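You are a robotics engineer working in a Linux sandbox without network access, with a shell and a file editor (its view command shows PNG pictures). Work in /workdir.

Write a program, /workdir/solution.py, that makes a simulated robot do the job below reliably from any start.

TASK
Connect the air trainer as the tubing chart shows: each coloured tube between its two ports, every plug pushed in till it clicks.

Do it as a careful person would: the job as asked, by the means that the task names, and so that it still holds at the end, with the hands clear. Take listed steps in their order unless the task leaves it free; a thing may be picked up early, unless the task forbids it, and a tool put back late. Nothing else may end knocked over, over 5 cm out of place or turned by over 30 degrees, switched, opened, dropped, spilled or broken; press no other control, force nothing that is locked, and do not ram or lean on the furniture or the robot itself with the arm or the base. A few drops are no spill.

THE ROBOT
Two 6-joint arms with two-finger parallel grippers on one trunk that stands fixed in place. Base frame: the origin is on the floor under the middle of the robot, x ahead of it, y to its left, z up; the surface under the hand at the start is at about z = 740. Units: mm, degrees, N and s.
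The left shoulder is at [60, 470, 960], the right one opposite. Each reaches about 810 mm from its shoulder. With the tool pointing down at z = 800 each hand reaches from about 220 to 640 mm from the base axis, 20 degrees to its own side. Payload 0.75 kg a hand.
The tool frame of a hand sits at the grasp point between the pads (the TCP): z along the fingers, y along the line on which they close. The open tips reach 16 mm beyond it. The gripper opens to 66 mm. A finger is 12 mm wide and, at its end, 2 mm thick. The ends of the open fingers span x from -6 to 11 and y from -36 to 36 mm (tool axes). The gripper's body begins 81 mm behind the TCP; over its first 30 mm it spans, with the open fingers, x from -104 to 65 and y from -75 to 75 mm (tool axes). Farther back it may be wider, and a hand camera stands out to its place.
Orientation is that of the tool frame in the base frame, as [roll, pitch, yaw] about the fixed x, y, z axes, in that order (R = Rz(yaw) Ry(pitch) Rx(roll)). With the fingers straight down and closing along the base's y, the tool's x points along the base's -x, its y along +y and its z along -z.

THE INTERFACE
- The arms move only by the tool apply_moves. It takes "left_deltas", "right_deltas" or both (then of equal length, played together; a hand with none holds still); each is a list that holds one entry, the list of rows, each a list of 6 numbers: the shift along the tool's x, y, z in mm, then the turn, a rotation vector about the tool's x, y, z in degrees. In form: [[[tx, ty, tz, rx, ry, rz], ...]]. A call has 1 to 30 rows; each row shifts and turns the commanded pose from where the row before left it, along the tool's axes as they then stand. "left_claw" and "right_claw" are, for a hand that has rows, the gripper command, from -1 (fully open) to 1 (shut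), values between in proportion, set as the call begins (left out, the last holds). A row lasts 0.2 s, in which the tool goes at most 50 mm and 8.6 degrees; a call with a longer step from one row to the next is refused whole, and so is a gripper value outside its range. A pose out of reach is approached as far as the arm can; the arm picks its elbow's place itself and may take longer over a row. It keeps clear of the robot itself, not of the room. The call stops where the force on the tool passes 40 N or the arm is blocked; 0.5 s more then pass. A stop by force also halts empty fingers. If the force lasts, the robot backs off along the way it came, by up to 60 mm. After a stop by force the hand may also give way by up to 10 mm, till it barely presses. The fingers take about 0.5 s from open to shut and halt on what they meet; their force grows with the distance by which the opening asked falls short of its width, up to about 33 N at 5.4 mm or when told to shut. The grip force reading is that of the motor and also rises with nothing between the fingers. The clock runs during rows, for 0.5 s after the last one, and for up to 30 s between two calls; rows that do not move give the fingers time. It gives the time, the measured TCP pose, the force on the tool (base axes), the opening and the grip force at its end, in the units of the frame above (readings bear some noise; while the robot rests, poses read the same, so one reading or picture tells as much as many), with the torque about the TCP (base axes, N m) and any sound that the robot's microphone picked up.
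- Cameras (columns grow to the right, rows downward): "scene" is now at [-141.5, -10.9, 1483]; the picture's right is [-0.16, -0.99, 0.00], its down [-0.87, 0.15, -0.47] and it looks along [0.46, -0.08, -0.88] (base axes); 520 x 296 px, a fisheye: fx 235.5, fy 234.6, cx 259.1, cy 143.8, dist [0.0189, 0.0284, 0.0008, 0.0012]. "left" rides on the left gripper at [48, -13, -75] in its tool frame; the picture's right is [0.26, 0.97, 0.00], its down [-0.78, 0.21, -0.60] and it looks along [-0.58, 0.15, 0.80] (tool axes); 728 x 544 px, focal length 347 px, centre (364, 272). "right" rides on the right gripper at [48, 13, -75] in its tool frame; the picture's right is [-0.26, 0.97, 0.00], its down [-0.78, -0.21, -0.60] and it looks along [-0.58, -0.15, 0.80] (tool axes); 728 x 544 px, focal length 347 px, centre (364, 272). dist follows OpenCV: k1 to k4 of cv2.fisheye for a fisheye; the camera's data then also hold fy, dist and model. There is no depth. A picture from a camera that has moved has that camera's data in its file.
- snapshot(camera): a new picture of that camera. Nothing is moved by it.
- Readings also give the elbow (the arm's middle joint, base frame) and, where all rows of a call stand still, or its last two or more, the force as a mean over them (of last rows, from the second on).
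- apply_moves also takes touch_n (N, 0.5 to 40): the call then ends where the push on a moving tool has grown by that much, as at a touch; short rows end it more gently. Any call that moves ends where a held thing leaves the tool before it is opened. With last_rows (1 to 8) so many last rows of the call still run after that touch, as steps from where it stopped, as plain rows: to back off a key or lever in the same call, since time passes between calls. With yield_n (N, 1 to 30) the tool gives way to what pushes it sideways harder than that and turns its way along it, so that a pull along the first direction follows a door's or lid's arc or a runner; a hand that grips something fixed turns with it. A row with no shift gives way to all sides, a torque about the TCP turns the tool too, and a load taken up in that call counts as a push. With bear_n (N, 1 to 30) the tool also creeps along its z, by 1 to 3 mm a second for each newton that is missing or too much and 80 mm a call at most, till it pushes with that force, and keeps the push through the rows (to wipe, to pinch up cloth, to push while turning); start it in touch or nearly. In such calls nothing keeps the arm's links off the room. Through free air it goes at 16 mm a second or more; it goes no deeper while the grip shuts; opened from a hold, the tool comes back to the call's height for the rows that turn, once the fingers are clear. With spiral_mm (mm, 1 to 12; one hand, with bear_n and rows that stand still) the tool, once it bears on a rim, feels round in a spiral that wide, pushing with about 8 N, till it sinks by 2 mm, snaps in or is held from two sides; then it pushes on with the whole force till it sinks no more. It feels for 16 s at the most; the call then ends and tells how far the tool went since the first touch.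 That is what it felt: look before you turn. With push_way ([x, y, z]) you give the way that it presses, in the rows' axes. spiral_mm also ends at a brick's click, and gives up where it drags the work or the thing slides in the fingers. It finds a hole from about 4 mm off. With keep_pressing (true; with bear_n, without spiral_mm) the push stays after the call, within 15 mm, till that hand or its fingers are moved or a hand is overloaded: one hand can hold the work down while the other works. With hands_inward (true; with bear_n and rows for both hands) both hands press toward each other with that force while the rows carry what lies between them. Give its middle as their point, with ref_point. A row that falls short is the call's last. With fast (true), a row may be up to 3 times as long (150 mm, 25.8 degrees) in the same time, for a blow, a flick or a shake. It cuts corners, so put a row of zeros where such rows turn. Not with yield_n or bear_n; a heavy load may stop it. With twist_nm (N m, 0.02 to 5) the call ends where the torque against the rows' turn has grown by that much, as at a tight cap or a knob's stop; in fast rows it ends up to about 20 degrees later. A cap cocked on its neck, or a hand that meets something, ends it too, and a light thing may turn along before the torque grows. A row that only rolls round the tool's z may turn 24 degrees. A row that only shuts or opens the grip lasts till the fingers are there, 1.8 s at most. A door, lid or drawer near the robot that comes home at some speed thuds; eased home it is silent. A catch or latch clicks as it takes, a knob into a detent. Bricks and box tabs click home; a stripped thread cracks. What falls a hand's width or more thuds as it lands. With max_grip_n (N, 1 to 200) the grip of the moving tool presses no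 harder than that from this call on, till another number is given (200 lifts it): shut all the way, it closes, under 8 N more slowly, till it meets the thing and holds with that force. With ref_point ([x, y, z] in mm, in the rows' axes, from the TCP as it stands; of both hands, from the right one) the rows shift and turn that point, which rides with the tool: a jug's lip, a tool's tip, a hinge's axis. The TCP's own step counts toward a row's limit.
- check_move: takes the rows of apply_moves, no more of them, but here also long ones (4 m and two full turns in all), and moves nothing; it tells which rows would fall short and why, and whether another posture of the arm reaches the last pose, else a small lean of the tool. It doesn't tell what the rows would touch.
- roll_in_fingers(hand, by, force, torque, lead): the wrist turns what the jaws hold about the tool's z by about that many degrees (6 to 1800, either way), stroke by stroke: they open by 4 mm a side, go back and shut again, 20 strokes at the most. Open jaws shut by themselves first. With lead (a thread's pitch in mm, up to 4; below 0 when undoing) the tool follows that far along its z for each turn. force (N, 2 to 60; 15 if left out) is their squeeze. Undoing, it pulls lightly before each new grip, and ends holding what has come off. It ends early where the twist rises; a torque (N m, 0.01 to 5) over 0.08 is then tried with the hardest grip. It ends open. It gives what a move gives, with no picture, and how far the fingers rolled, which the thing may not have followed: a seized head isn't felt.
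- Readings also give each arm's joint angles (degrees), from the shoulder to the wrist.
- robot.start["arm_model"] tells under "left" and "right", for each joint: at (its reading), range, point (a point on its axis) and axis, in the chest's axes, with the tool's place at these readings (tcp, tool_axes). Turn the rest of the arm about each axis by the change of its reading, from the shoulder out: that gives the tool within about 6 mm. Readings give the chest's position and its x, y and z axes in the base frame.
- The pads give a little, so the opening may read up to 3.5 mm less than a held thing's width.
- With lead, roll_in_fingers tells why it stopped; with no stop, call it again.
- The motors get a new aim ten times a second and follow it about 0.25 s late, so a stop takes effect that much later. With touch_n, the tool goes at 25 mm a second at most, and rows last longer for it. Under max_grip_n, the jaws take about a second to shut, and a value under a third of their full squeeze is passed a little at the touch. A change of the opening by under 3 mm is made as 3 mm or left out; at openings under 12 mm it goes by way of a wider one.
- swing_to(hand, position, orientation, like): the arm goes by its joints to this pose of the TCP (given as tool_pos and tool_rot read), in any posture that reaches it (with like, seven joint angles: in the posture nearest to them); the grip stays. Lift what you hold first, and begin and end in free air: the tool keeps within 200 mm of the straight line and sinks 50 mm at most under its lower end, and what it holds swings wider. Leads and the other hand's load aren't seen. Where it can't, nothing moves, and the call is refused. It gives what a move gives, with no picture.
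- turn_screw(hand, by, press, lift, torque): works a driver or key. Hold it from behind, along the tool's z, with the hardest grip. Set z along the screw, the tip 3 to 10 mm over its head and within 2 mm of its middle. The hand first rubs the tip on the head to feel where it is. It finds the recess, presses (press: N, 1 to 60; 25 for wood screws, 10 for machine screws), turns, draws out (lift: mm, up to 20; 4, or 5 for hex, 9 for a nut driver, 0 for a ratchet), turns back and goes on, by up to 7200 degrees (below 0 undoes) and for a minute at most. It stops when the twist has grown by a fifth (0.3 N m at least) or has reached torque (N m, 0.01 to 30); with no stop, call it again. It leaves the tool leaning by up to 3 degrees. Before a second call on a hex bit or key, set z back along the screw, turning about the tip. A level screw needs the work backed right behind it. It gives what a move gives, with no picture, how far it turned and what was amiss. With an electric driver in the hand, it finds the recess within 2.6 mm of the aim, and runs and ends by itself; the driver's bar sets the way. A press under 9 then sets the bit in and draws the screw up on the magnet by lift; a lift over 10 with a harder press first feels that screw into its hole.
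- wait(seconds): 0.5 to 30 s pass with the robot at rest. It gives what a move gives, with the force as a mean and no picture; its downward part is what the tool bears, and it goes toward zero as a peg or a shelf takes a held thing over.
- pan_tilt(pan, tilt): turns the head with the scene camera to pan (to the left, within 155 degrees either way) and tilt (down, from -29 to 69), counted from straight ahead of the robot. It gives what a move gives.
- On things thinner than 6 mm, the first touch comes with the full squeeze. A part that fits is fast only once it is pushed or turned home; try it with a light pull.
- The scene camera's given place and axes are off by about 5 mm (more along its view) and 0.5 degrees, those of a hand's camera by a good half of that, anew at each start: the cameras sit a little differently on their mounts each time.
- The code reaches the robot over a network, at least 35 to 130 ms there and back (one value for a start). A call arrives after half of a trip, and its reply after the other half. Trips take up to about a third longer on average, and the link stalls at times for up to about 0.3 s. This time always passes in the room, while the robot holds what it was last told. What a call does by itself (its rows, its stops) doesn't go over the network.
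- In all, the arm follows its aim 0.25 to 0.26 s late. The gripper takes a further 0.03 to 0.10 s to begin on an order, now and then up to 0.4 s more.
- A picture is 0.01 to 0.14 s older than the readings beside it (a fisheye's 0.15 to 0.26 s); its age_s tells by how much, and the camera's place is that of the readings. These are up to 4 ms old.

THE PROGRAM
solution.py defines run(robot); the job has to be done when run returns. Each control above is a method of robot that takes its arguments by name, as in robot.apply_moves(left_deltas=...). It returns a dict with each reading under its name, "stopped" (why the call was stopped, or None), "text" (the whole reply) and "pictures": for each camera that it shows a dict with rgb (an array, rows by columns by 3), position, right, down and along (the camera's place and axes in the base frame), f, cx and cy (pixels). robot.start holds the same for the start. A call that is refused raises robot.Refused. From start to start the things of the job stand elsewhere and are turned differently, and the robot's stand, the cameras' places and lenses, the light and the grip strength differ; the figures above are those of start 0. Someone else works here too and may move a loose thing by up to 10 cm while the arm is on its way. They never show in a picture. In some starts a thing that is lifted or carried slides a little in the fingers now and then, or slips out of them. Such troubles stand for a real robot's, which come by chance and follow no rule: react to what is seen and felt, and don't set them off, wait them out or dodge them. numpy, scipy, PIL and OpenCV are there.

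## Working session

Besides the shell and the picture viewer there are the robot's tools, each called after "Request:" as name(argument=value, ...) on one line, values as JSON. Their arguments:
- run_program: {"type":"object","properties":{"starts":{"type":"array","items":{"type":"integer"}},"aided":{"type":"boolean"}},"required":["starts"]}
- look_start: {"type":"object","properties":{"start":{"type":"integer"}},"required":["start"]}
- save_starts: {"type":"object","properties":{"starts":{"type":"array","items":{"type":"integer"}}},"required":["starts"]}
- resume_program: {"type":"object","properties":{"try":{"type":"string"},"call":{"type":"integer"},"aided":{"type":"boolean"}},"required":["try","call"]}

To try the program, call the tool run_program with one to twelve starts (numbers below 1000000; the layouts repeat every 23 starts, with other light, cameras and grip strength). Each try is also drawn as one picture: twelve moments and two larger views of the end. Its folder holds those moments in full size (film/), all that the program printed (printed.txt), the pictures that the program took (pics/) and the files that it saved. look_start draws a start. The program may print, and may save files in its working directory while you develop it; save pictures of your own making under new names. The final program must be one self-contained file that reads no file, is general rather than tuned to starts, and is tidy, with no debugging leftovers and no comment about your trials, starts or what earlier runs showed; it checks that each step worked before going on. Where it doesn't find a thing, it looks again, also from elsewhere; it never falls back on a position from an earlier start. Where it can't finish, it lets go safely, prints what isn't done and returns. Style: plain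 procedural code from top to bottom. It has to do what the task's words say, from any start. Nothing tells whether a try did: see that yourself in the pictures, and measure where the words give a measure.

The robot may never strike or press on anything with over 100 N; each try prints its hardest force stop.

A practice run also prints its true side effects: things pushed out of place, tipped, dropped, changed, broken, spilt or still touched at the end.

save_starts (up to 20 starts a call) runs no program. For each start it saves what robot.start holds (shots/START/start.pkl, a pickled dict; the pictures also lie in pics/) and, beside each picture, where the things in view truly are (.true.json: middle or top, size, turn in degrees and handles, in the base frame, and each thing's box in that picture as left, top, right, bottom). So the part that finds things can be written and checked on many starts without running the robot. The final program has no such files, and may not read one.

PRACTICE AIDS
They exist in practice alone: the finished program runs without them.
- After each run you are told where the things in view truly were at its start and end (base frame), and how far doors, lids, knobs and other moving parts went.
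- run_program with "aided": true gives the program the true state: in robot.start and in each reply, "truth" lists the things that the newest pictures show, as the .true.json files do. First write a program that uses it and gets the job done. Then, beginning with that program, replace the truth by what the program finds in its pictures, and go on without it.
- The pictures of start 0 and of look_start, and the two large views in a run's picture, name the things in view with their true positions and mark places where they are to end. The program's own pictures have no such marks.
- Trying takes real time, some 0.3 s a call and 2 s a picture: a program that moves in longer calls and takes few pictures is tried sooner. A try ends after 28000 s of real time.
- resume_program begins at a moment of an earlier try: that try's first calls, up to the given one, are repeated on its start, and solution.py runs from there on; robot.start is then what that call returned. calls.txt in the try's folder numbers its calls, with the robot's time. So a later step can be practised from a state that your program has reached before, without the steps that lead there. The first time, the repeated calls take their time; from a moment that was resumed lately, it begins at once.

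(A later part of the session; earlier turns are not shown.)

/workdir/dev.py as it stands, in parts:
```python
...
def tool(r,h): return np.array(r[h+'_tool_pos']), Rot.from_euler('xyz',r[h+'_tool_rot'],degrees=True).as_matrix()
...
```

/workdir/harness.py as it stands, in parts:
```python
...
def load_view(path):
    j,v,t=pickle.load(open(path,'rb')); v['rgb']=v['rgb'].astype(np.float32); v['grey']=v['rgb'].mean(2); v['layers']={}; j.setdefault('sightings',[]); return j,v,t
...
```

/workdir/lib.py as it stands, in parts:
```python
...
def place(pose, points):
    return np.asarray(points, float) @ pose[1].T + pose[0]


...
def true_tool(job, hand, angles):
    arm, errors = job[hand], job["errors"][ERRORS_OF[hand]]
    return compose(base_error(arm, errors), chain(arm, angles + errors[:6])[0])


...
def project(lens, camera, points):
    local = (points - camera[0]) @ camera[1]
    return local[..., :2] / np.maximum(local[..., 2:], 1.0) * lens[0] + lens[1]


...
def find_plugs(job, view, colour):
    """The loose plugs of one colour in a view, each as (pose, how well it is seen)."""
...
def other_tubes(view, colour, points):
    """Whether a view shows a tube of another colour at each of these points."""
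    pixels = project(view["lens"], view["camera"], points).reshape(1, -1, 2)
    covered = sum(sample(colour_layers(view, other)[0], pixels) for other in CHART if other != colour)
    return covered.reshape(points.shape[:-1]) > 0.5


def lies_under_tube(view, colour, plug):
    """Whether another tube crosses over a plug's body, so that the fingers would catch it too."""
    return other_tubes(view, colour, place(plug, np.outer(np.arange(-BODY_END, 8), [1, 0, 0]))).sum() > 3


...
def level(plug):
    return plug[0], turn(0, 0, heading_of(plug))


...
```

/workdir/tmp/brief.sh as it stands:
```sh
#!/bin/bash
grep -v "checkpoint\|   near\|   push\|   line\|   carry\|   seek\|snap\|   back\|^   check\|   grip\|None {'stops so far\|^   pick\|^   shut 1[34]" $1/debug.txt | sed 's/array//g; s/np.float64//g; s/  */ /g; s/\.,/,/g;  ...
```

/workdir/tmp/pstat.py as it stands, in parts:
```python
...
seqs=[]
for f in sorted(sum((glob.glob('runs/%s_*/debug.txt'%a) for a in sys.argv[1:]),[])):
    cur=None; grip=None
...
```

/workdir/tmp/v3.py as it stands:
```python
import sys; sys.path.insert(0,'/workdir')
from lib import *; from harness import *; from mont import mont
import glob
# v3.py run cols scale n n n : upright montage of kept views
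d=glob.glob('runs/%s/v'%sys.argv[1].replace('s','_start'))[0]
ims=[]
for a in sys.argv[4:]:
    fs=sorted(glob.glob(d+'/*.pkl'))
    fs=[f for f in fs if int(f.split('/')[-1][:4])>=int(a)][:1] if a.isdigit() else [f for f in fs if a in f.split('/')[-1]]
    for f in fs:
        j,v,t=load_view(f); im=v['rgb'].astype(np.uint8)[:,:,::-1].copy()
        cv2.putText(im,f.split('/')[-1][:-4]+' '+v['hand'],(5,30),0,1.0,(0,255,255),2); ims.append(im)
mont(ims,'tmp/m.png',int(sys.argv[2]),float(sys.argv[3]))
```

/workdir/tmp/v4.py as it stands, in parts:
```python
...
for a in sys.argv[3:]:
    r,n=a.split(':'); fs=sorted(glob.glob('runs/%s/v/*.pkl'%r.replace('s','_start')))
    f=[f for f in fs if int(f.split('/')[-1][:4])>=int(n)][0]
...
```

Request:
run_program(starts=[35,36,37,38,39,40,41,42,43,44,45,50])

```text
start 35: the program ran to its end; ended at 649 s after 556 calls; force stops 0; side effects: none; picture: runs/037_start35/film.png
truly, at the start (base frame, mm): red link tube middle [293.0, 46.0, 743.0]; red tube plug middle [420.0, 125.0, 747.0], turned -88.0 degrees; red tube plug middle [424.0, -25.0, 747.0], turned -88.0 degrees; green link tube middle [328.0, 190.0, 743.0]; green tube plug middle [404.0, 246.0, 747.0], turned -74.0 degrees; green tube plug middle [423.0, 181.0, 747.0], turned -74.0 degrees; yellow link tube middle [293.0, -332.0, 743.0]; yellow tube plug middle [365.0, -270.0, 747.0], turned -70.0 degrees; yellow tube plug middle [388.0, -334.0, 747.0], turned -70.0 degrees; blue link tube middle [366.0, 403.0, 743.0]; blue tube plug middle [465.0, 391.0, 747.0], turned -117.0 degrees; blue tube plug middle [434.0, 330.0, 747.0], turned -117.0 degrees; orange link tube middle [304.0, -207.0, 743.0]; orange tube plug middle [387.0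, -132.0, 747.0], turned -66.0 degrees; orange tube plug middle [415.0, -194.0, 747.0], turned -66.0 degrees; start valve button middle [567.0, 113.0, 830.0], slid to -0.0 (shut 0.0, open 5.0)
truly, at the end (base frame, mm): red link tube middle [403.0, 116.0, 756.0]; red tube plug middle [509.0, 272.0, 780.0], turned -90.0 degrees; green link tube middle [422.0, 178.0, 767.0]; green tube plug middle [509.0, 218.0, 780.0], turned -90.0 degrees; green tube plug middle [509.0, 138.0, 780.0], turned -90.0 degrees; yellow link tube middle [422.0, 48.0, 768.0]; yellow tube plug middle [509.0, 87.0, 780.0], turned -90.0 degrees; yellow tube plug middle [509.0, 9.0, 780.0], turned -91.0 degrees; blue link tube middle [426.0, -144.0, 771.0]; blue tube plug middle [509.0, -197.0, 780.0], turned -90.0 degrees; orange link tube middle [412.0, -216.0, 760.0]; orange tube plug middle [509.0, -303.0, 780.0], turned -90.0 degrees
truly, parts that move: start valve button slides from 0 (shut) to 5 (open) mm: -0 at the start, -0 to -0 on the way, -0 at the end
FILLED 10  {'FAILED missed': 1, 'FAILED pinch': 1, '   shift': 4, 'back 0': 1}

start 36: the program ran to its end; ended at 596 s after 482 calls; force stops 0; side effects: none; picture: runs/037_start36/film.png
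truly, at the start (base frame, mm): red link tube middle [259.0, 57.0, 743.0]; red tube plug middle [397.0, 115.0, 747.0], turned -97.0 degrees; red tube plug middle [377.0, -34.0, 747.0], turned -97.0 degrees; green link tube middle [338.0, 197.0, 743.0]; green tube plug middle [402.0, 268.0, 747.0], turned -63.0 degrees; green tube plug middle [433.0, 207.0, 747.0], turned -63.0 degrees; yellow link tube middle [271.0, -262.0, 743.0]; yellow tube plug middle [344.0, -203.0, 747.0], turned -72.0 degrees; yellow tube plug middle [365.0, -267.0, 747.0], turned -72.0 degrees; blue link tube middle [352.0, 311.0, 743.0]; blue tube plug middle [449.0, 333.0, 747.0], turned -57.0 degrees; orange link tube middle [363.0, -104.0, 743.0]; orange tube plug middle [449.0, -33.0, 747.0], turned -68.0 degrees; orange tube plug middle [475.0, -95.0, 747.0], turned -68.0 degrees; start valve button middle [567.0, 163.0, 830.0], slid to -0.0 (shut 0.0, open 5.0)
truly, at the end (base frame, mm): red link tube middle [402.0, 168.0, 756.0]; red tube plug middle [509.0, 322.0, 780.0], turned -90.0 degrees; red tube plug middle [509.0, 13.0, 780.0], turned -91.0 degrees; green link tube middle [422.0, 228.0, 767.0]; green tube plug middle [509.0, 268.0, 780.0], turned -90.0 degrees; green tube plug middle [509.0, 188.0, 780.0], turned -90.0 degrees; yellow link tube middle [423.0, 94.0, 769.0]; yellow tube plug middle [509.0, 137.0, 780.0], turned 95.0 degrees; yellow tube plug middle [509.0, 59.0, 780.0], turned -89.0 degrees; blue link tube middle [419.0, -87.0, 772.0]; blue tube plug middle [509.0, -147.0, 780.0], turned 90.0 degrees; blue tube plug middle [509.0, -33.0, 780.0], turned 90.0 degrees; orange link tube middle [412.0, -166.0, 761.0]; orange tube plug middle [509.0, -79.0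, 780.0], turned -90.0 degrees; orange tube plug middle [509.0, -253.0, 780.0], turned -90.0 degrees
truly, parts that move: start valve button slides from 0 (shut) to 5 (open) mm: -0 at the start, -0 to -0 on the way, -0 at the end
FILLED 10  {'FAILED shift': 1, '   shift': 2, 'LOST': 1}

start 37: the program ran to its end; ended at 531 s after 456 calls; force stops 0; side effects: none; picture: runs/037_start37/film.png
truly, at the start (base frame, mm): red link tube middle [300.0, 28.0, 743.0]; red tube plug middle [449.0, 41.0, 747.0], turned -115.0 degrees; red tube plug middle [385.0, -95.0, 747.0], turned -115.0 degrees; green link tube middle [359.0, 209.0, 743.0]; green tube plug middle [446.0, 247.0, 747.0], turned -87.0 degrees; green tube plug middle [449.0, 179.0, 747.0], turned -87.0 degrees; yellow link tube middle [370.0, -351.0, 743.0]; yellow tube plug middle [461.0, -325.0, 747.0], turned -95.0 degrees; blue link tube middle [335.0, 320.0, 743.0]; blue tube plug middle [430.0, 351.0, 747.0], turned -92.0 degrees; blue tube plug middle [428.0, 283.0, 747.0], turned -92.0 degrees; orange link tube middle [347.0, -150.0, 743.0]; orange tube plug middle [451.0, -109.0, 747.0], turned -86.0 degrees; orange tube plug middle [455.0, -177.0, 747.0], turned -86.0 degrees; start valve button middle [567.0, 113.0, 830.0], slid to -0.0 (shut 0.0, open 5.0)
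truly, at the end (base frame, mm): red link tube middle [402.0, 117.0, 757.0]; red tube plug middle [509.0, 272.0, 780.0], turned -90.0 degrees; green link tube middle [422.0, 179.0, 768.0]; green tube plug middle [509.0, 218.0, 780.0], turned -90.0 degrees; green tube plug middle [509.0, 138.0, 780.0], turned -90.0 degrees; yellow link tube middle [422.0, 48.0, 771.0]; yellow tube plug middle [509.0, 87.0, 780.0], turned -90.0 degrees; yellow tube plug middle [509.0, 9.0, 780.0], turned -90.0 degrees; blue link tube middle [420.0, -141.0, 764.0]; blue tube plug middle [509.0, -197.0, 780.0], turned -90.0 degrees; orange link tube middle [412.0, -216.0, 760.0]; orange tube plug middle [509.0, -303.0, 780.0], turned -90.0 degrees; start valve button middle [567.0, 113.0, 830.0], slid to -0.0 (shut 0.0, open 5.0)
truly, parts that move: start valve button slides from 0 (shut) to 5 (open) mm: -0 at the start, -0 to -0 on the way, -0 at the end
FILLED 10  {'   shift': 2}

start 38: the program ran to its end; ended at 537 s after 459 calls; force stops 0; side effects: none; picture: runs/037_start38/film.png
truly, at the start (base frame, mm): red link tube middle [276.0, -49.0, 743.0]; red tube plug middle [390.0, 48.0, 747.0], turned -79.0 degrees; red tube plug middle [417.0, -99.0, 747.0], turned -79.0 degrees; green link tube middle [335.0, 148.0, 743.0]; green tube plug middle [398.0, 220.0, 747.0], turned -62.0 degrees; green tube plug middle [429.0, 160.0, 747.0], turned -62.0 degrees; yellow link tube middle [340.0, -288.0, 743.0]; yellow tube plug middle [434.0, -271.0, 747.0], turned -101.0 degrees; yellow tube plug middle [421.0, -338.0, 747.0], turned -101.0 degrees; blue link tube middle [395.0, 382.0, 743.0]; blue tube plug middle [492.0, 404.0, 747.0], turned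 -97.0 degrees; blue tube plug middle [483.0, 336.0, 747.0], turned -97.0 degrees; orange link tube middle [362.0, -176.0, 743.0]; orange tube plug middle [470.0, -147.0, 747.0], turned -93.0 degrees; orange tube plug middle [466.0, -215.0, 747.0], turned -93.0 degrees; start valve button middle [567.0, 113.0, 830.0], slid to -0.0 (shut 0.0, open 5.0)
truly, at the end (base frame, mm): red link tube middle [403.0, 117.0, 757.0]; red tube plug middle [509.0, 272.0, 780.0], turned -90.0 degrees; green link tube middle [422.0, 178.0, 767.0]; green tube plug middle [509.0, 218.0, 780.0], turned -90.0 degrees; green tube plug middle [509.0, 138.0, 780.0], turned -90.0 degrees; yellow link tube middle [422.0, 48.0, 770.0]; yellow tube plug middle [509.0, 87.0, 780.0], turned -90.0 degrees; yellow tube plug middle [509.0, 9.0, 780.0], turned -90.0 degrees; blue link tube middle [420.0, -141.0, 763.0]; blue tube plug middle [510.0, -197.0, 780.0], turned -90.0 degrees; orange link tube middle [412.0, -216.0, 761.0]; orange tube plug middle [510.0, -303.0, 780.0], turned -90.0 degrees; start valve button middle [567.0, 113.0, 830.0], slid to -0.0 (shut 0.0, open 5.0)
truly, parts that move: start valve button slides from 0 (shut) to 5 (open) mm: -0 at the start, -0 to -0 on the way, -0 at the end
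FILLED 10  {'   shift': 2}

start 39: the program ran to its end; ended at 540 s after 478 calls; force stops 0; side effects: none; picture: runs/037_start39/film.png
truly, at the start (base frame, mm): red link tube middle [321.0, 65.0, 743.0]; red tube plug middle [446.0, 148.0, 747.0], turned -87.0 degrees; red tube plug middle [455.0, -2.0, 747.0], turned -87.0 degrees; green link tube middle [363.0, 266.0, 743.0]; green tube plug middle [451.0, 299.0, 747.0], turned -90.0 degrees; green tube plug middle [451.0, 231.0, 747.0], turned -90.0 degrees; yellow link tube middle [265.0, -205.0, 743.0]; yellow tube plug middle [362.0, -210.0, 747.0], turned -112.0 degrees; yellow tube plug middle [332.0, -272.0, 747.0], turned -114.0 degrees; blue link tube middle [329.0, 392.0, 743.0]; blue tube plug middle [415.0, 443.0, 747.0], turned -79.0 degrees; blue tube plug middle [427.0, 376.0, 747.0], turned -79.0 degrees; orange link tube middle [273.0, -114.0, 743.0]; orange tube plug middle [374.0, -70.0, 747.0], turned -80.0 degrees; orange tube plug middle [384.0, -136.0, 747.0], turned -90.0 degrees; start valve button middle [567.0, 163.0, 830.0], slid to -0.0 (shut 0.0, open 5.0)
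truly, at the end (base frame, mm): red link tube middle [403.0, 167.0, 756.0]; red tube plug middle [509.0, 322.0, 780.0], turned -90.0 degrees; red tube plug middle [509.0, 13.0, 780.0], turned -90.0 degrees; green link tube middle [422.0, 228.0, 767.0]; green tube plug middle [509.0, 268.0, 780.0], turned -90.0 degrees; green tube plug middle [509.0, 188.0, 780.0], turned -90.0 degrees; yellow link tube middle [433.0, 86.0, 767.0]; yellow tube plug middle [509.0, 59.0, 780.0], turned -90.0 degrees; yellow tube plug middle [509.0, 137.0, 780.0], turned -90.0 degrees; blue link tube middle [420.0, -90.0, 762.0]; blue tube plug middle [509.0, -33.0, 780.0], turned -90.0 degrees; blue tube plug middle [509.0, -147.0, 780.0], turned -90.0 degrees; orange link tube middle [412.0, -167.0, 760.0]; orange tube plug middle [509.0, -79.0, 780.0], turned -90.0 degrees; orange tube plug middle [509.0, -253.0, 780.0], turned -90.0 degrees
truly, parts that move: start valve button slides from 0 (shut) to 5 (open) mm: -0 at the start, -0 to -0 on the way, -0 at the end
FILLED 10  {'   shift': 2}

start 40: the program ran to its end; ended at 568 s after 494 calls; force stops 0; side effects: none; picture: runs/037_start40/film.png
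truly, at the start (base frame, mm): red link tube middle [279.0, 132.0, 743.0]; red tube plug middle [418.0, 187.0, 747.0], turned -98.0 degrees; red tube plug middle [396.0, 39.0, 747.0], turned -98.0 degrees; green link tube middle [242.0, 302.0, 743.0]; yellow link tube middle [275.0, -198.0, 745.0]; yellow tube plug middle [357.0, -154.0, 748.0], turned -82.0 degrees; yellow tube plug middle [369.0, -217.0, 747.0], turned -84.0 degrees; blue link tube middle [306.0, 439.0, 743.0]; blue tube plug middle [387.0, 497.0, 747.0], turned -74.0 degrees; blue tube plug middle [405.0, 432.0, 747.0], turned -74.0 degrees; orange link tube middle [302.0, -125.0, 743.0]; orange tube plug middle [380.0, -45.0, 747.0], turned -60.0 degrees; orange tube plug middle [413.0, -105.0, 747.0], turned -63.0 degrees; start valve button middle [517.0, 213.0, 830.0], slid to -0.0 (shut 0.0, open 5.0); tubing chart middle [695.0, 128.0, 873.0], turned -94.0 degrees
truly, at the end (base frame, mm): red link tube middle [353.0, 218.0, 757.0]; red tube plug middle [459.0, 63.0, 780.0], turned -90.0 degrees; green link tube middle [372.0, 278.0, 767.0]; green tube plug middle [459.0, 318.0, 780.0], turned -90.0 degrees; green tube plug middle [459.0, 238.0, 780.0], turned -90.0 degrees; yellow link tube middle [372.0, 147.0, 768.0]; yellow tube plug middle [459.0, 187.0, 780.0], turned -90.0 degrees; yellow tube plug middle [459.0, 109.0, 780.0], turned -90.0 degrees; blue link tube middle [369.0, -40.0, 766.0]; blue tube plug middle [459.0, 17.0, 780.0], turned -90.0 degrees; blue tube plug middle [459.0, -97.0, 780.0], turned -91.0 degrees; orange link tube middle [362.0, -116.0, 760.0]; orange tube plug middle [459.0, -29.0, 780.0], turned -89.0 degrees; orange tube plug middle [460.0, -203.0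, 780.0], turned -90.0 degrees
truly, parts that move: start valve button slides from 0 (shut) to 5 (open) mm: -0 at the start, -0 to -0 on the way, -0 at the end
FILLED 10  {'FAILED stuck': 1, 'FAILED pinch': 1, '   shift': 3, 'SIDESTEP': 1}

start 41: the program ran to its end; ended at 565 s after 455 calls; force stops 0; side effects: none; picture: runs/037_start41/film.png
truly, at the start (base frame, mm): red link tube middle [264.0, 134.0, 743.0]; red tube plug middle [406.0, 179.0, 747.0], turned -103.0 degrees; red tube plug middle [373.0, 33.0, 747.0], turned -103.0 degrees; green link tube middle [384.0, 307.0, 745.0]; green tube plug middle [478.0, 306.0, 748.0], turned -113.0 degrees; green tube plug middle [455.0, 243.0, 747.0], turned -110.0 degrees; yellow link tube middle [235.0, -84.0, 745.0]; yellow tube plug middle [328.0, -73.0, 747.0], turned -103.0 degrees; yellow tube plug middle [314.0, -135.0, 747.0], turned -103.0 degrees; blue link tube middle [330.0, 373.0, 744.0]; blue tube plug middle [405.0, 442.0, 747.0], turned -68.0 degrees; blue tube plug middle [425.0, 381.0, 748.0], turned -61.0 degrees; orange link tube middle [294.0, -48.0, 743.0]; orange tube plug middle [406.0, -56.0, 747.0], turned -112.0 degrees; orange tube plug middle [379.0, -119.0, 747.0], turned -111.0 degrees; start valve button middle [567.0, 213.0, 830.0], slid to -0.0 (shut 0.0, open 5.0)
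truly, at the end (base frame, mm): red link tube middle [402.0, 217.0, 758.0]; red tube plug middle [509.0, 63.0, 780.0], turned -90.0 degrees; green link tube middle [423.0, 279.0, 763.0]; green tube plug middle [509.0, 318.0, 780.0], turned -90.0 degrees; green tube plug middle [509.0, 238.0, 780.0], turned -90.0 degrees; yellow link tube middle [422.0, 148.0, 768.0]; yellow tube plug middle [509.0, 187.0, 780.0], turned -90.0 degrees; yellow tube plug middle [509.0, 109.0, 780.0], turned -90.0 degrees; blue link tube middle [419.0, -39.0, 766.0]; blue tube plug middle [509.0, 17.0, 780.0], turned -90.0 degrees; blue tube plug middle [509.0, -97.0, 780.0], turned -90.0 degrees; orange link tube middle [412.0, -115.0, 761.0]; orange tube plug middle [509.0, -29.0, 780.0], turned -89.0 degrees; orange tube plug middle [509.0, -203.0, 780.0], turned -90.0 degrees
truly, parts that move: start valve button slides from 0 (shut) to 5 (open) mm: -0 at the start, -0 to -0 on the way, -0 at the end
FILLED 10  {'   shift': 2}

start 42: the program ran to its end; ended at 574 s after 468 calls; force stops 0; side effects: none; picture: runs/037_start42/film.png
truly, at the start (base frame, mm): red link tube middle [312.0, 17.0, 743.0]; red tube plug middle [474.0, 39.0, 747.0], turned -124.0 degrees; red tube plug middle [390.0, -85.0, 747.0], turned -124.0 degrees; green link tube middle [295.0, 109.0, 743.0]; green tube plug middle [364.0, 174.0, 747.0], turned -68.0 degrees; green tube plug middle [390.0, 111.0, 747.0], turned -68.0 degrees; yellow link tube middle [369.0, -385.0, 743.0]; yellow tube plug middle [462.0, -369.0, 747.0], turned -101.0 degrees; yellow tube plug middle [449.0, -436.0, 747.0], turned -101.0 degrees; blue link tube middle [385.0, 164.0, 743.0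]; blue tube plug middle [474.0, 209.0, 747.0], turned -83.0 degrees; blue tube plug middle [482.0, 141.0, 747.0], turned -83.0 degrees; orange link tube middle [301.0, -271.0, 743.0]; orange tube plug middle [380.0, -192.0, 747.0], turned -63.0 degrees; orange tube plug middle [412.0, -252.0, 747.0], turned -63.0 degrees; start valve button middle [567.0, 63.0, 830.0], slid to -0.0 (shut 0.0, open 5.0)
truly, at the end (base frame, mm): red link tube middle [405.0, 56.0, 758.0]; red tube plug middle [509.0, 222.0, 780.0], turned -90.0 degrees; green link tube middle [422.0, 128.0, 767.0]; green tube plug middle [509.0, 168.0, 780.0], turned -90.0 degrees; green tube plug middle [509.0, 88.0, 780.0], turned -90.0 degrees; yellow link tube middle [424.0, -2.0, 763.0]; yellow tube plug middle [509.0, 37.0, 780.0], turned -90.0 degrees; yellow tube plug middle [509.0, -41.0, 780.0], turned -90.0 degrees; blue link tube middle [419.0, -191.0, 766.0]; blue tube plug middle [510.0, -247.0, 780.0], turned -90.0 degrees; orange link tube middle [412.0, -266.0, 761.0]; orange tube plug middle [509.0, -179.0, 780.0], turned -89.0 degrees; orange tube plug middle [510.0, -353.0, 780.0], turned -90.0 degrees
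truly, parts that move: start valve button slides from 0 (shut) to 5 (open) mm: -0 at the start, -0 to -0 on the way, -0 at the end
FILLED 10  {'   shift': 2}

start 43: the program ran to its end; ended at 657 s after 541 calls; force stops 0; side effects: none; picture: runs/037_start43/film.png
truly, at the start (base frame, mm): red link tube middle [291.0, 89.0, 743.0]; red tube plug middle [440.0, 96.0, 747.0], turned -117.0 degrees; red tube plug middle [371.0, -37.0, 747.0], turned -117.0 degrees; green link tube middle [298.0, 170.0, 745.0]; green tube plug middle [379.0, 220.0, 747.0], turned -78.0 degrees; green tube plug middle [392.0, 154.0, 748.0], turned -79.0 degrees; yellow link tube middle [263.0, -225.0, 743.0]; yellow tube plug middle [354.0, -247.0, 747.0], turned -123.0 degrees; yellow tube plug middle [324.0, -295.0, 747.0], turned -119.0 degrees; blue link tube middle [260.0, 244.0, 743.0]; blue tube plug middle [320.0, 324.0, 747.0], turned -57.0 degrees; blue tube plug middle [357.0, 268.0, 747.0], turned -57.0 degrees; orange link tube middle [347.0, -178.0, 743.0]; orange tube plug middle [463.0, -167.0, 747.0], turned -102.0 degrees; orange tube plug middle [440.0, -233.0, 747.0], turned -99.0 degrees; start valve button middle [567.0, 113.0, 830.0], slid to -0.0 (shut 0.0, open 5.0)
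truly, at the end (base frame, mm): red link tube middle [402.0, 117.0, 757.0]; red tube plug middle [509.0, 272.0, 780.0], turned -90.0 degrees; green link tube middle [422.0, 178.0, 766.0]; green tube plug middle [510.0, 218.0, 780.0], turned -90.0 degrees; green tube plug middle [509.0, 138.0, 780.0], turned -90.0 degrees; yellow link tube middle [441.0, 68.0, 763.0]; yellow tube plug middle [509.0, 9.0, 780.0], turned -90.0 degrees; yellow tube plug middle [509.0, 87.0, 780.0], turned -90.0 degrees; blue link tube middle [419.0, -142.0, 766.0]; blue tube plug middle [509.0, -197.0, 780.0], turned -90.0 degrees; orange link tube middle [412.0, -217.0, 760.0]; orange tube plug middle [509.0, -303.0, 780.0], turned -90.0 degrees
truly, parts that move: start valve button slides from 0 (shut) to 5 (open) mm: -0 at the start, -0 to -0 on the way, -0 at the end
FILLED 10  {'FAILED stuck': 1, '   shift': 4, 'COVERED': 1, 'SIDESTEP': 2}

start 44: the program ran to its end; ended at 867 s after 646 calls; force stops 1, the hardest at 43 N; side effects: none; picture: runs/037_start44/film.png
truly, at the start (base frame, mm): red link tube middle [308.0, 202.0, 743.0]; red tube plug middle [468.0, 245.0, 747.0], turned -119.0 degrees; red tube plug middle [395.0, 114.0, 747.0], turned -119.0 degrees; green link tube middle [274.0, 285.0, 743.0]; green tube plug middle [337.0, 356.0, 747.0], turned -62.0 degrees; green tube plug middle [368.0, 296.0, 747.0], turned -62.0 degrees; yellow link tube middle [391.0, -218.0, 743.0]; yellow tube plug middle [462.0, -155.0, 747.0], turned -70.0 degrees; yellow tube plug middle [486.0, -219.0, 747.0], turned -70.0 degrees; blue link tube middle [321.0, 507.0, 743.0]; blue tube plug middle [419.0, 490.0, 747.0], turned -120.0 degrees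; blue tube plug middle [385.0, 431.0, 747.0], turned -120.0 degrees; orange link tube middle [351.0, 63.0, 743.0]; orange tube plug middle [459.0, 34.0, 747.0], turned -122.0 degrees; orange tube plug middle [422.0, -23.0, 747.0], turned -122.0 degrees; start valve button middle [567.0, 263.0, 830.0], slid to -0.0 (shut 0.0, open 5.0)
truly, at the end (base frame, mm): red link tube middle [406.0, 253.0, 757.0]; red tube plug middle [509.0, 113.0, 780.0], turned -90.0 degrees; green link tube middle [422.0, 329.0, 767.0]; green tube plug middle [509.0, 368.0, 780.0], turned -90.0 degrees; green tube plug middle [509.0, 288.0, 780.0], turned -90.0 degrees; yellow link tube middle [422.0, 198.0, 770.0]; yellow tube plug middle [509.0, 237.0, 780.0], turned -90.0 degrees; yellow tube plug middle [509.0, 159.0, 780.0], turned -90.0 degrees; blue link tube middle [433.0, -1.0, 770.0]; blue tube plug middle [509.0, -47.0, 780.0], turned 90.0 degrees; blue tube plug middle [509.0, 67.0, 780.0], turned -90.0 degrees; orange link tube middle [418.0, -61.0, 770.0]; orange tube plug middle [509.0, 21.0, 780.0], turned -89.0 degrees; start valve button middle [567.0, 263.0, 830.0], slid to -0.0 (shut 0.0, open 5.0)
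truly, parts that move: start valve button slides from 0 (shut) to 5 (open) mm: -0 at the start, -0 to -0 on the way, -0 at the end
FILLED 10  {'FAILED stuck': 5, 'FAILED pinch': 4, '   shift': 7, 'COVERED': 2}

start 45: the program ran to its end; ended at 559 s after 490 calls; force stops 0; side effects: none; picture: runs/037_start45/film.png
truly, at the start (base frame, mm): red link tube middle [285.0, 154.0, 743.0]; red tube plug middle [431.0, 185.0, 747.0], turned -108.0 degrees; red tube plug middle [385.0, 42.0, 747.0], turned -108.0 degrees; green link tube middle [286.0, 186.0, 744.0]; green tube plug middle [372.0, 230.0, 748.0], turned -82.0 degrees; green tube plug middle [377.0, 163.0, 747.0], turned -83.0 degrees; yellow link tube middle [256.0, -72.0, 743.0]; yellow tube plug middle [351.0, -74.0, 747.0], turned -112.0 degrees; yellow tube plug middle [326.0, -137.0, 747.0], turned -112.0 degrees; blue link tube middle [364.0, 396.0, 743.0]; blue tube plug middle [443.0, 458.0, 747.0], turned -72.0 degrees; blue tube plug middle [464.0, 393.0, 747.0], turned -72.0 degrees; orange link tube middle [346.0, -40.0, 744.0]; orange tube plug middle [457.0, -21.0, 747.0], turned -102.0 degrees; orange tube plug middle [443.0, -88.0, 747.0], turned -102.0 degrees; tubing chart middle [750.0, -21.0, 873.0], turned -89.0 degrees
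truly, at the end (base frame, mm): red link tube middle [402.0, 217.0, 757.0]; red tube plug middle [509.0, 63.0, 780.0], turned -90.0 degrees; green link tube middle [422.0, 279.0, 768.0]; green tube plug middle [509.0, 318.0, 780.0], turned -90.0 degrees; green tube plug middle [509.0, 238.0, 780.0], turned -90.0 degrees; yellow link tube middle [422.0, 150.0, 768.0]; yellow tube plug middle [509.0, 187.0, 780.0], turned -90.0 degrees; yellow tube plug middle [509.0, 109.0, 780.0], turned -90.0 degrees; blue link tube middle [428.0, -40.0, 775.0]; blue tube plug middle [509.0, -97.0, 780.0], turned -90.0 degrees; blue tube plug middle [509.0, 17.0, 780.0], turned -89.0 degrees; orange link tube middle [413.0, -117.0, 758.0]; orange tube plug middle [510.0, -29.0, 780.0], turned -90.0 degrees; orange tube plug middle [509.0, -203.0, 780.0], turned -90.0 degrees
truly, parts that move: start valve button slides from 0 (shut) to 5 (open) mm: -0 at the start, -0 to -0 on the way, -0 at the end
FILLED 10  {'   shift': 2, 'SIDESTEP': 1}

start 50: the program ran to its end; ended at 661 s after 555 calls; force stops 0; side effects: none; picture: runs/037_start50/film.png
truly, at the start (base frame, mm): red link tube middle [329.0, 142.0, 744.0]; red tube plug middle [479.0, 153.0, 747.0], turned -117.0 degrees; red tube plug middle [411.0, 18.0, 747.0], turned -114.0 degrees; green link tube middle [307.0, 94.0, 745.0]; green tube plug middle [378.0, 164.0, 747.0], turned -63.0 degrees; green tube plug middle [399.0, 92.0, 748.0], turned -68.0 degrees; yellow link tube middle [366.0, -252.0, 743.0]; yellow tube plug middle [460.0, -235.0, 747.0], turned -100.0 degrees; yellow tube plug middle [447.0, -302.0, 747.0], turned -100.0 degrees; blue link tube middle [335.0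, 433.0, 743.0]; blue tube plug middle [433.0, 452.0, 747.0], turned -99.0 degrees; blue tube plug middle [422.0, 385.0, 747.0], turned -99.0 degrees; orange link tube middle [299.0, -169.0, 743.0]; orange tube plug middle [382.0, -94.0, 747.0], turned -65.0 degrees; orange tube plug middle [410.0, -155.0, 747.0], turned -65.0 degrees; start valve button middle [567.0, 163.0, 830.0], slid to -0.0 (shut 0.0, open 5.0)
truly, at the end (base frame, mm): red link tube middle [427.0, 197.0, 770.0]; red tube plug middle [509.0, 322.0, 780.0], turned -90.0 degrees; red tube plug middle [509.0, 13.0, 780.0], turned -91.0 degrees; green link tube middle [430.0, 233.0, 768.0]; green tube plug middle [509.0, 268.0, 780.0], turned -90.0 degrees; green tube plug middle [509.0, 188.0, 780.0], turned -90.0 degrees; yellow link tube middle [422.0, 98.0, 770.0]; yellow tube plug middle [509.0, 137.0, 780.0], turned -90.0 degrees; yellow tube plug middle [509.0, 59.0, 780.0], turned -90.0 degrees; blue link tube middle [419.0, -91.0, 767.0]; blue tube plug middle [509.0, -33.0, 780.0], turned -90.0 degrees; blue tube plug middle [509.0, -147.0, 780.0], turned -90.0 degrees; orange link tube middle [412.0, -166.0, 761.0]; orange tube plug middle [509.0, -79.0, 780.0], turned -90.0 degrees; orange tube plug middle [509.0, -253.0, 780.0], turned -90.0 degrees
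truly, parts that move: start valve button slides from 0 (shut) to 5 (open) mm: -0 at the start, -0 to -0 on the way, -0 at the end
FILLED 10  {'FAILED stuck': 1, 'FAILED shift': 2, '   shift': 5, 'SNAG': 2, 'COVERED': 1, 'SIDESTEP': 1}
```

```bash
cd /workdir && for s in 44 50; do echo == $s; tmp/brief.sh runs/037_start$s; done; grep "^   check" runs/037_start36/debug.txt; python3 tmp/v3.py 037s36 3 0.6 check
```

```text
== 44
trainer [520.2 265.9 780.3] 0.46893760245363675
green call 47 [[334, 356, 750], 28, 1, [366, 296, 748], 29, 2] [False, 2.1, 1, 'left', 21]
green call 80 [[381, 284, 749], -27, 2] [False, 3.1, 2, 'left', 13]
 FAILED stuck
green call 94 [[366, 282, 751], -72, 2] [False, 1.4, 2, 'left', 21]
orange call 133 [[424, -19, 748], -32, 9, [459, 38, 749], -31, 7] [False, 2.6, 9, 'right', 21]
orange call 170 [[459, 29, 749], 40, 7] [False, 2.9, 7, 'right', 28]
red call 207 [[467, 248, 748], -22, 0, [395, 117, 750], -29, 5] [False, 1.1, 0, 'left', 13]
red call 245 [[396, 119, 751], -61, 5] [False, 0.8, 5, 'left', 21]
yellow call 282 [[ 465, -154, 746], 20, 3, [ 489, -217, 748], 21, 4] []
 traced 47 plans 4
 shift right whole 136 [ 344.2 -232.1 743.4] 110 -20 cost 0.1 to [435.4 80. 740.4]
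 aside [0, 0, 0], -1.0
 shut 2.2 miss [-0.3 1. 0.3 0.1 0. -0.1]
yellow call 314 [[398, 155, 749], 16, 3, [408, 54, 749], 6, 4] [False, 0.0, 3, 'left', 21]
yellow call 348 [[409, 69, 749], -62, 4] [False, 0.0, 4, 'left', 21]
blue call 381 [[383, 434, 751], -30, 8, [416, 493, 749], -30, 6] [False, 14.1, 8, 'left', 21]
 traced 47 plans 4
 shift left whole 136 [264.3 523.9 743.4] 264 6 cost 1.9 to [435.5 52.1 740.4]
 aside [ 0.5, -0. , -0. ], -1.0
 shut 2.2 miss [ 0.4 -0.2 0.8 0.2 -0.3 0.3]
blue call 412 [[410, -15, 751], -38, 8, [414, 59, 748], 14, 6] [False, 4.2, 8, 'right', 13]
 COVERED
 FAILED stuck
blue call 419 [[411, -15, 750], -39, 8, [414, 58, 748], 15, 6] [False, 20.0, 6, 'left', 21]
blue call 450 [[407, -6, 748], -70, 8] [False, 4.4, 8, 'left', 28]
 shut 5.2 miss [ 4.8 -1.7 7.8 -0.9 -0.8 0.4]
 FAILED stuck
blue call 466 [[416, -4, 749], -90, 8] [False, 7.0, 8, 'left', 21]
 COVERED
 FAILED stuck
blue call 472 [[409, -23, 746], -97, 8] [False, 7.3, 8, 'left', 28]
 traced 47 plans 4
 shift left near 64 [425.3 60.7 743.4] 264 51 cost 0.1 to [450.5 -45. 740.4]
 aside [-3.5, 0.3, 0. ], 17.0
 shut 0.0 miss [-5.8 4.5 -6.8 0.3 -0.1 0.1]
 FAILED pinch
blue call 494 [[407, -17, 747], -100, 8] [True, 7.4, 8, 'left', 28]
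 traced 47 plans 4
 shift left near 56 [424.1 57.1 743.3] 253 62 cost 0.6 to [450.6 -45.1 740.3]
 aside [-2.4, 0.7, 0. ], 13.0
 shut 0.0 miss [-4.1 4.1 -3.4 -0.2 -0.2 -0.1]
 FAILED pinch
blue call 516 [[408, -16, 749], -96, 8] [True, 7.4, 8, 'left', 28]
 traced 47 plans 3
 shift left near 80 [429.5 81.9 743.3] 264 51 cost 1.0 to [435.6 34.9 740.3]
 aside None
 FAILED pinch
blue call 527 [[409, -15, 750], -96, 8] [True, 7.4, 8, 'left', 28]
 traced 47 plans 2
 shift right near 64 [427. 66.9 743.3] 257 58 cost 6.8 to [450.6 -45.1 740.3]
 aside None
 FAILED pinch
blue call 555 [[409, -15, 749], -97, 8] [True, 4.4, 8, 'left', 28]
 traced 47 plans 4
 shift left near 64 [428.3 66.6 743.3] 261 54 cost 0.1 to [450.6 -45.1 740.3]
 aside [-2.5, 0.4, 0. ], 11.0
 [call 569] sed its limit at 43 N the readings are from after the stop 
 shut 1.9 miss [ 0.1 -1.4 0.1 -0.1 -0.3 -0.2]
blue call 584 [[370, 0, 751], -71, 8] [False, 5.1, 8, 'left', 28]
 FAILED stuck
blue call 600 [[366, 17, 747], -68, 8] [False, 7.1, 8, 'left', 21]
All five tubes are connected.
== 50
trainer [515.6 165.3 780.2] 0.43972066827853024
green call 45 [[372, 163, 748], 27, 1, [394, 92, 750], 23, 2] [False, 0.2, 1, 'left', 21]
green call 82 [[423, 100, 745], -53, 2] [False, 0.5, 2, 'left', 21]
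orange call 119 [[ 406, -155, 750], 26, 9, [378, -94, 752], 25, 7] [False, 0.9, 9, 'right', 21]
orange call 156 [[380, -95, 754], 57, 7] [False, 0.5, 7, 'right', 21]
red call 192 [[479, 155, 749], -90, 0, [390, 83, 748], -90, 5] [False, 20.6, 5, 'left', 21]
red call 228 [[497, 139, 747], -83, 0] []
 traced 40 plans 2
 traced 44 plans 4
 traced 25 plans 4
 traced 47 plans 6
 shift left near 128 [432.5 259.3 743.2] 345 60 cost 28.0 to [430.7 144.1 740.2]
 aside [-0.4, -1.4, 0. ], 11.0
 shut 1.9 miss [ 0.8 -0.3 0.3 -0.1 -0. -0.1]
 haul [436.2 229.9 837. ] lag 26.4 [ 6.8 5.4 -14.2]
 SNAG
 FAILED shift
red call 257 [[512, 140, 748], -77, 0] []
 traced 39 plans 2
 traced 43 plans 3
 shift left near 88 [469.7 237.4 743.2] 319 86 cost 2.9 to [430.7 284.1 740.2]
 aside [-0.3, -0.4, 0. ], 11.0
 shut 2.2 miss [ 0.7 -1. 1.5 -0.3 -0.3 0.1]
red call 286 [[425, 275, 749], 41, 0] [False, 0.5, 0, 'left', 21]
 COVERED
 FAILED stuck
red call 291 [[425, 275, 752], 41, 0] [True, 1.0, 0, 'left', 13]
 traced 24 plans 2
 shift left near 64 [360.9 221.1 743.2] -142 7 cost 0.1 to [430.9 324. 740.2]
 aside [ 0.3, -0.4, 0. ], 27.0
 shut 2.8 miss [ 0.5 -1.5 1. -0.1 0.1 -0.1]
 haul [428.7 321.9 913.7] lag 26.8 [ 2.5 -13.8 -11.5]
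 SNAG
 FAILED shift
red call 315 [[426, 307, 748], 42, 0] [False, 1.0, 0, 'left', 13]
yellow call 352 [[ 457, -232, 748], -9, 3, [ 445, -300, 752], -10, 4] [False, 28.0, 4, 'right', 28]
 traced 47 plans 4
 shift right whole 136 [ 314. -239.4 743.2] 80 10 cost 0.1 to [431. 79.8 740.2]
 aside [-1. , 0.2, -0. ], 3.0
 shut 2.2 miss [-0. -0.3 0.4 -0.1 0. 0.1]
yellow call 385 [[399, 122, 749], 5, 3, [398, 59, 750], 10, 4] [False, 0.0, 3, 'left', 21]
yellow call 416 [[409, 43, 748], -46, 4] [False, 0.0, 4, 'left', 21]
blue call 448 [[414, 386, 751], -9, 8, [424, 453, 749], -9, 6] [False, 32.4, 6, 'left', 13]
 traced 47 plans 4
 shift left whole 136 [271.8 429.4 743.2] 282 -12 cost 1.6 to [431. -28.1 740.2]
 aside [-0.5, -0.1, 0. ], 1.0
 shut 2.8 miss [ 1.7 -0.6 0.9 -0.2 -0.1 -0.2]
blue call 482 [[399, -80, 748], -9, 8, [412, -65, 748], -32, 6] [False, 0.0, 8, 'right', 21]
 SIDESTEP -4.04359176929402
blue call 515 [[428, -57, 748], 37, 6] [False, 0.5, 6, 'right', 21]
All five tubes are connected.
   check [0, 1, 2, 3] {0: 14.5, 1: 15.1, 2: 15.1, 3: 14.8, 4: None}
   check [4, 5, 6, 7] {3: 14.8, 4: 14.3, 5: 14.1, 6: 15.7, 7: 14.6, 8: 15.1}
   check [8, 9] {8: 15.4, 9: 14.9, 7: 14.8}
```

View /workdir/tmp/m.png

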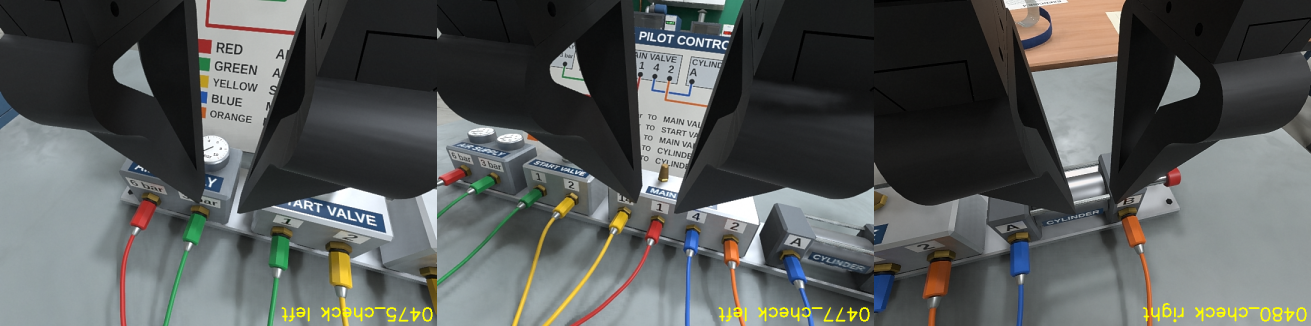

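```bash
cd /workdir && ls runs/037_start44/v | tr '\n' ' ' | cut -c 560-1600; python3 tmp/v3.py 037s44 3 0.6 384 412 414 450 452 468 474 478 480 
```

```text
pkl 0314_find.pkl 0316_pick.pkl 0323_held.pkl 0329_line.pkl 0331_line.pkl 0348_find.pkl 0350_pick.pkl 0356_held.pkl 0363_line.pkl 0365_line.pkl 0381_find.pkl 0383_trace.pkl 0387_pinch.pkl 0389_pinch.pkl 0412_find.pkl 0415_pick.pkl 0419_find.pkl 0421_pick.pkl 0427_held.pkl 0432_line.pkl 0434_line.pkl 0450_find.pkl 0452_pick.pkl 0463_find.pkl 0466_find.pkl 0469_pick.pkl 0472_find.pkl 0474_trace.pkl 0480_pinch.pkl 0482_pinch.pkl 0494_find.pkl 0496_trace.pkl 0502_pinch.pkl 0504_pinch.pkl 0516_find.pkl 0518_trace.pkl 0522_pinch.pkl 0524_pinch.pkl 0527_find.pkl 0529_trace.pkl 0534_pinch.pkl 0536_pinch.pkl 0540_check.pkl 0542_check.pkl 0545_check.pkl 0548_check.pkl 0551_check.pkl 0555_find.pkl 0558_trace.pkl 0564_pinch.pkl 0566_pinch.pkl 0584_find.pkl 0587_pick.pkl 0593_held.pkl 0600_find.pkl 0602_pick.pkl 0608_held.pkl 0617_line.pkl 0619_line.pkl 0639_check.pkl 0641_check.pkl 0644_check.pkl 
```

View /workdir/tmp/m.png

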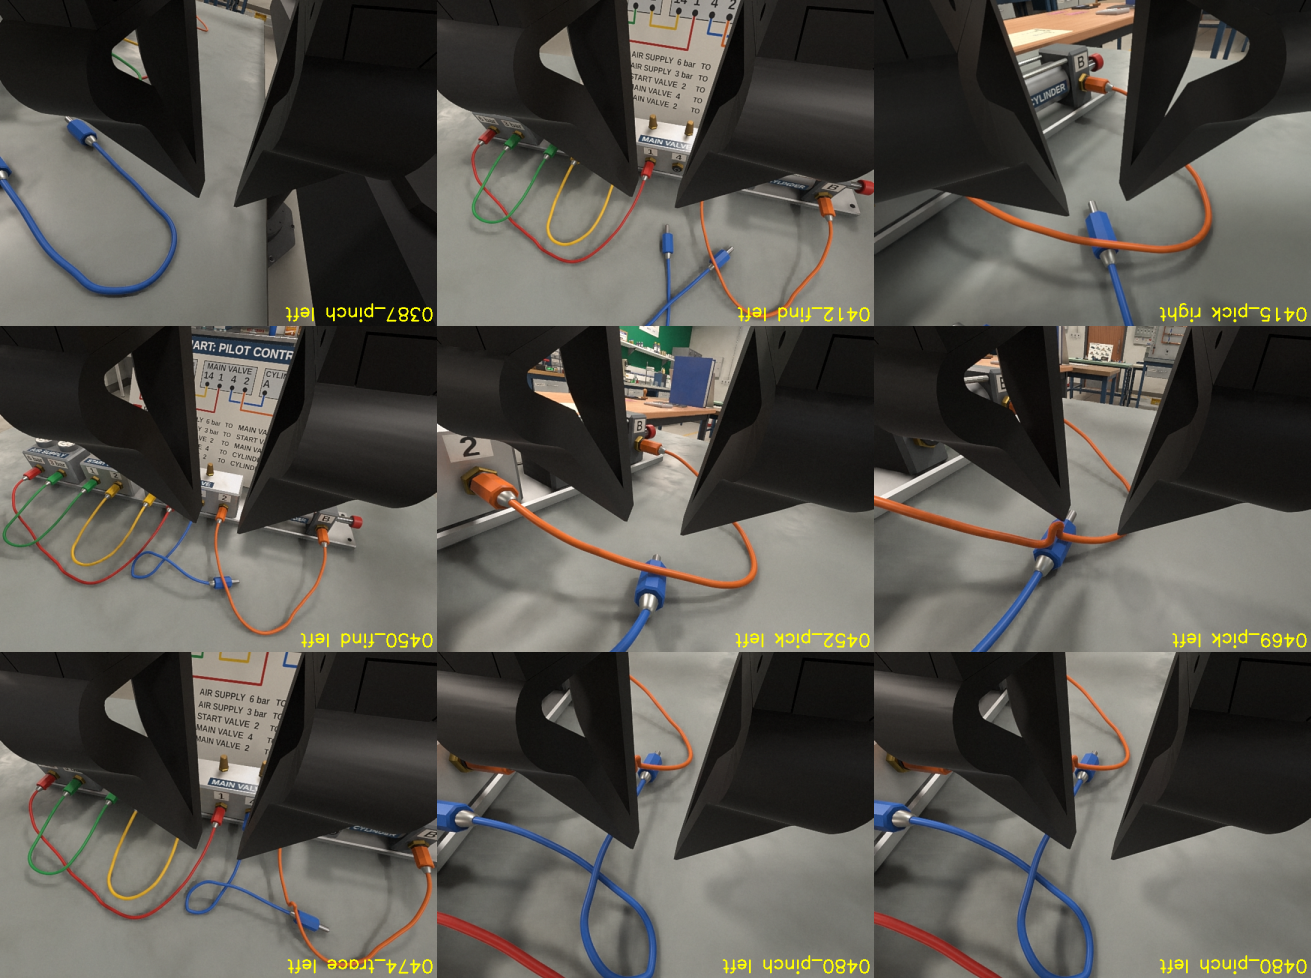

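```bash
cd /workdir && cat > tmp/cov2.py <<'E'
import sys; sys.path.insert(0,'/workdir')
import builtins
from lib import *; from harness import *; from mont import mont
import glob,re
P=builtins.print
SPACE=np.array([(x,y,z) for x in range(-8,11,3) for y in (-10,-5,0,5,10) for z in range(6,40,3)],float)
ims=[]; n=0
for d in sorted(sum((glob.glob('runs/%s_*'%a) for a in sys.argv[1:]),[])):
    fs=sorted(glob.glob(d+'/v/*.pkl')); txt=open(d+'/debug.txt').read()
    calls=[(int(m.group(2)),m.group(1)) for m in re.finditer(r'^(\w+) call (\d+)',txt,re.M)]
    for i,f in enumerate(fs):
        if not f.endswith('_pick.pkl') or fs[i+1].endswith('_pick.pkl'): continue
        k=int(f.split('/')[-1][:4]); colour=[c for m,c in calls if m<k][-1]
        j,v,t=load_view(f); tool=true_tool(j,v['hand'],v['angles'])
        seen=[p for p,_ in find_plugs(j,v,colour)]
        if not seen: continue
        plug=level(min(seen,key=lambda p:np.linalg.norm((p[0]-tool[0])[:2]))); n+=1
        best=None
        for g in fs[i-1::-1]:
            if g.endswith('_pick.pkl'): continue
            if not g.endswith('_find.pkl'): break
            j2,v2,_=load_view(g)
            for p,q in find_plugs(j2,v2,colour):
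                if np.linalg.norm((p[0]-plug[0])[:2])<15 and (best is None or q>best[0]): best=q,v2,level(p)
        if best is None: continue
        _,v2,p2=best
        a=lies_under_tube(v,colour,plug); b=lies_under_tube(v2,colour,p2)
        c=int((other_tubes(v,colour,place(plug,SPACE))&other_tubes(v2,colour,place(p2,SPACE))).sum())
        if a or b or c>3:
            nxt=fs[i+1].split('_')[-1][:-4]
            P(d[5:],k,colour,int(a),int(b),c,nxt,end=' | ')
            for vv,pp in ((v2,p2),(v,plug)):
                u,w=project(vv['lens'],vv['camera'],pp[0]).astype(int); r=60 if vv is v2 else 130
                im=cv2.copyMakeBorder(vv['rgb'].astype(np.uint8)[:,:,::-1],r,r,r,r,0)[w:w+2*r,u:u+2*r]
                im=cv2.resize(im,(200,200))[::-1,::-1].copy()
                cv2.putText(im,'%s:%d %d%d %d'%(d[5:].replace('_start','s'),k,a,b,c),(2,14),0,0.5,(0,255,255),1); ims.append(im)
P(n)
ims+=[np.zeros_like(ims[0])]*(-len(ims)%8)
cv2.imwrite('tmp/m.png',np.vstack([np.hstack(ims[i:i+8]) for i in range(0,len(ims),8)]))
E
time python3 tmp/cov2.py 031 033 037
```

```text
031_start11 474 blue 0 0 50 held | 031_start12 184 red 0 0 12 held | 031_start12 375 yellow 0 0 12 find | 031_start16 426 blue 0 0 8 held | 031_start19 388 blue 0 0 7 held | 031_start22 379 yellow 0 1 6 held | 031_start22 456 yellow 0 0 72 held | 031_start22 526 blue 0 0 12 held | 031_start6 408 blue 0 0 11 held | 033_start25 392 blue 0 0 19 held | 033_start27 273 red 0 0 20 held | 033_start27 383 red 0 0 6 held | 033_start27 556 blue 0 0 31 held | 033_start28 404 blue 0 0 14 held | 033_start29 391 blue 0 0 17 held | 033_start30 478 blue 0 0 24 held | 033_start31 84 green 0 0 43 held | 033_start31 295 yellow 0 0 21 held | 033_start31 400 blue 0 0 35 held | 033_start32 418 blue 0 0 16 held | 033_start33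 336 yellow 0 0 25 held | 033_start33 406 blue 0 0 20 held | 033_start34 419 blue 0 0 71 held | 037_start35 184 red 0 0 13 held | 037_start35 456 blue 0 0 17 held | 037_start38 384 blue 0 0 6 held | 037_start40 401 blue 0 0 21 held | 037_start42 393 blue 0 0 10 held | 037_start43 454 blue 1 1 21 find | 037_start44 82 green 0 0 4 held | 037_start44 415 blue 1 1 8 find | 037_start44 452 blue 0 1 19 find | 380
real	1m23.535s
user	1m20.824s
sys	0m1.471s
```

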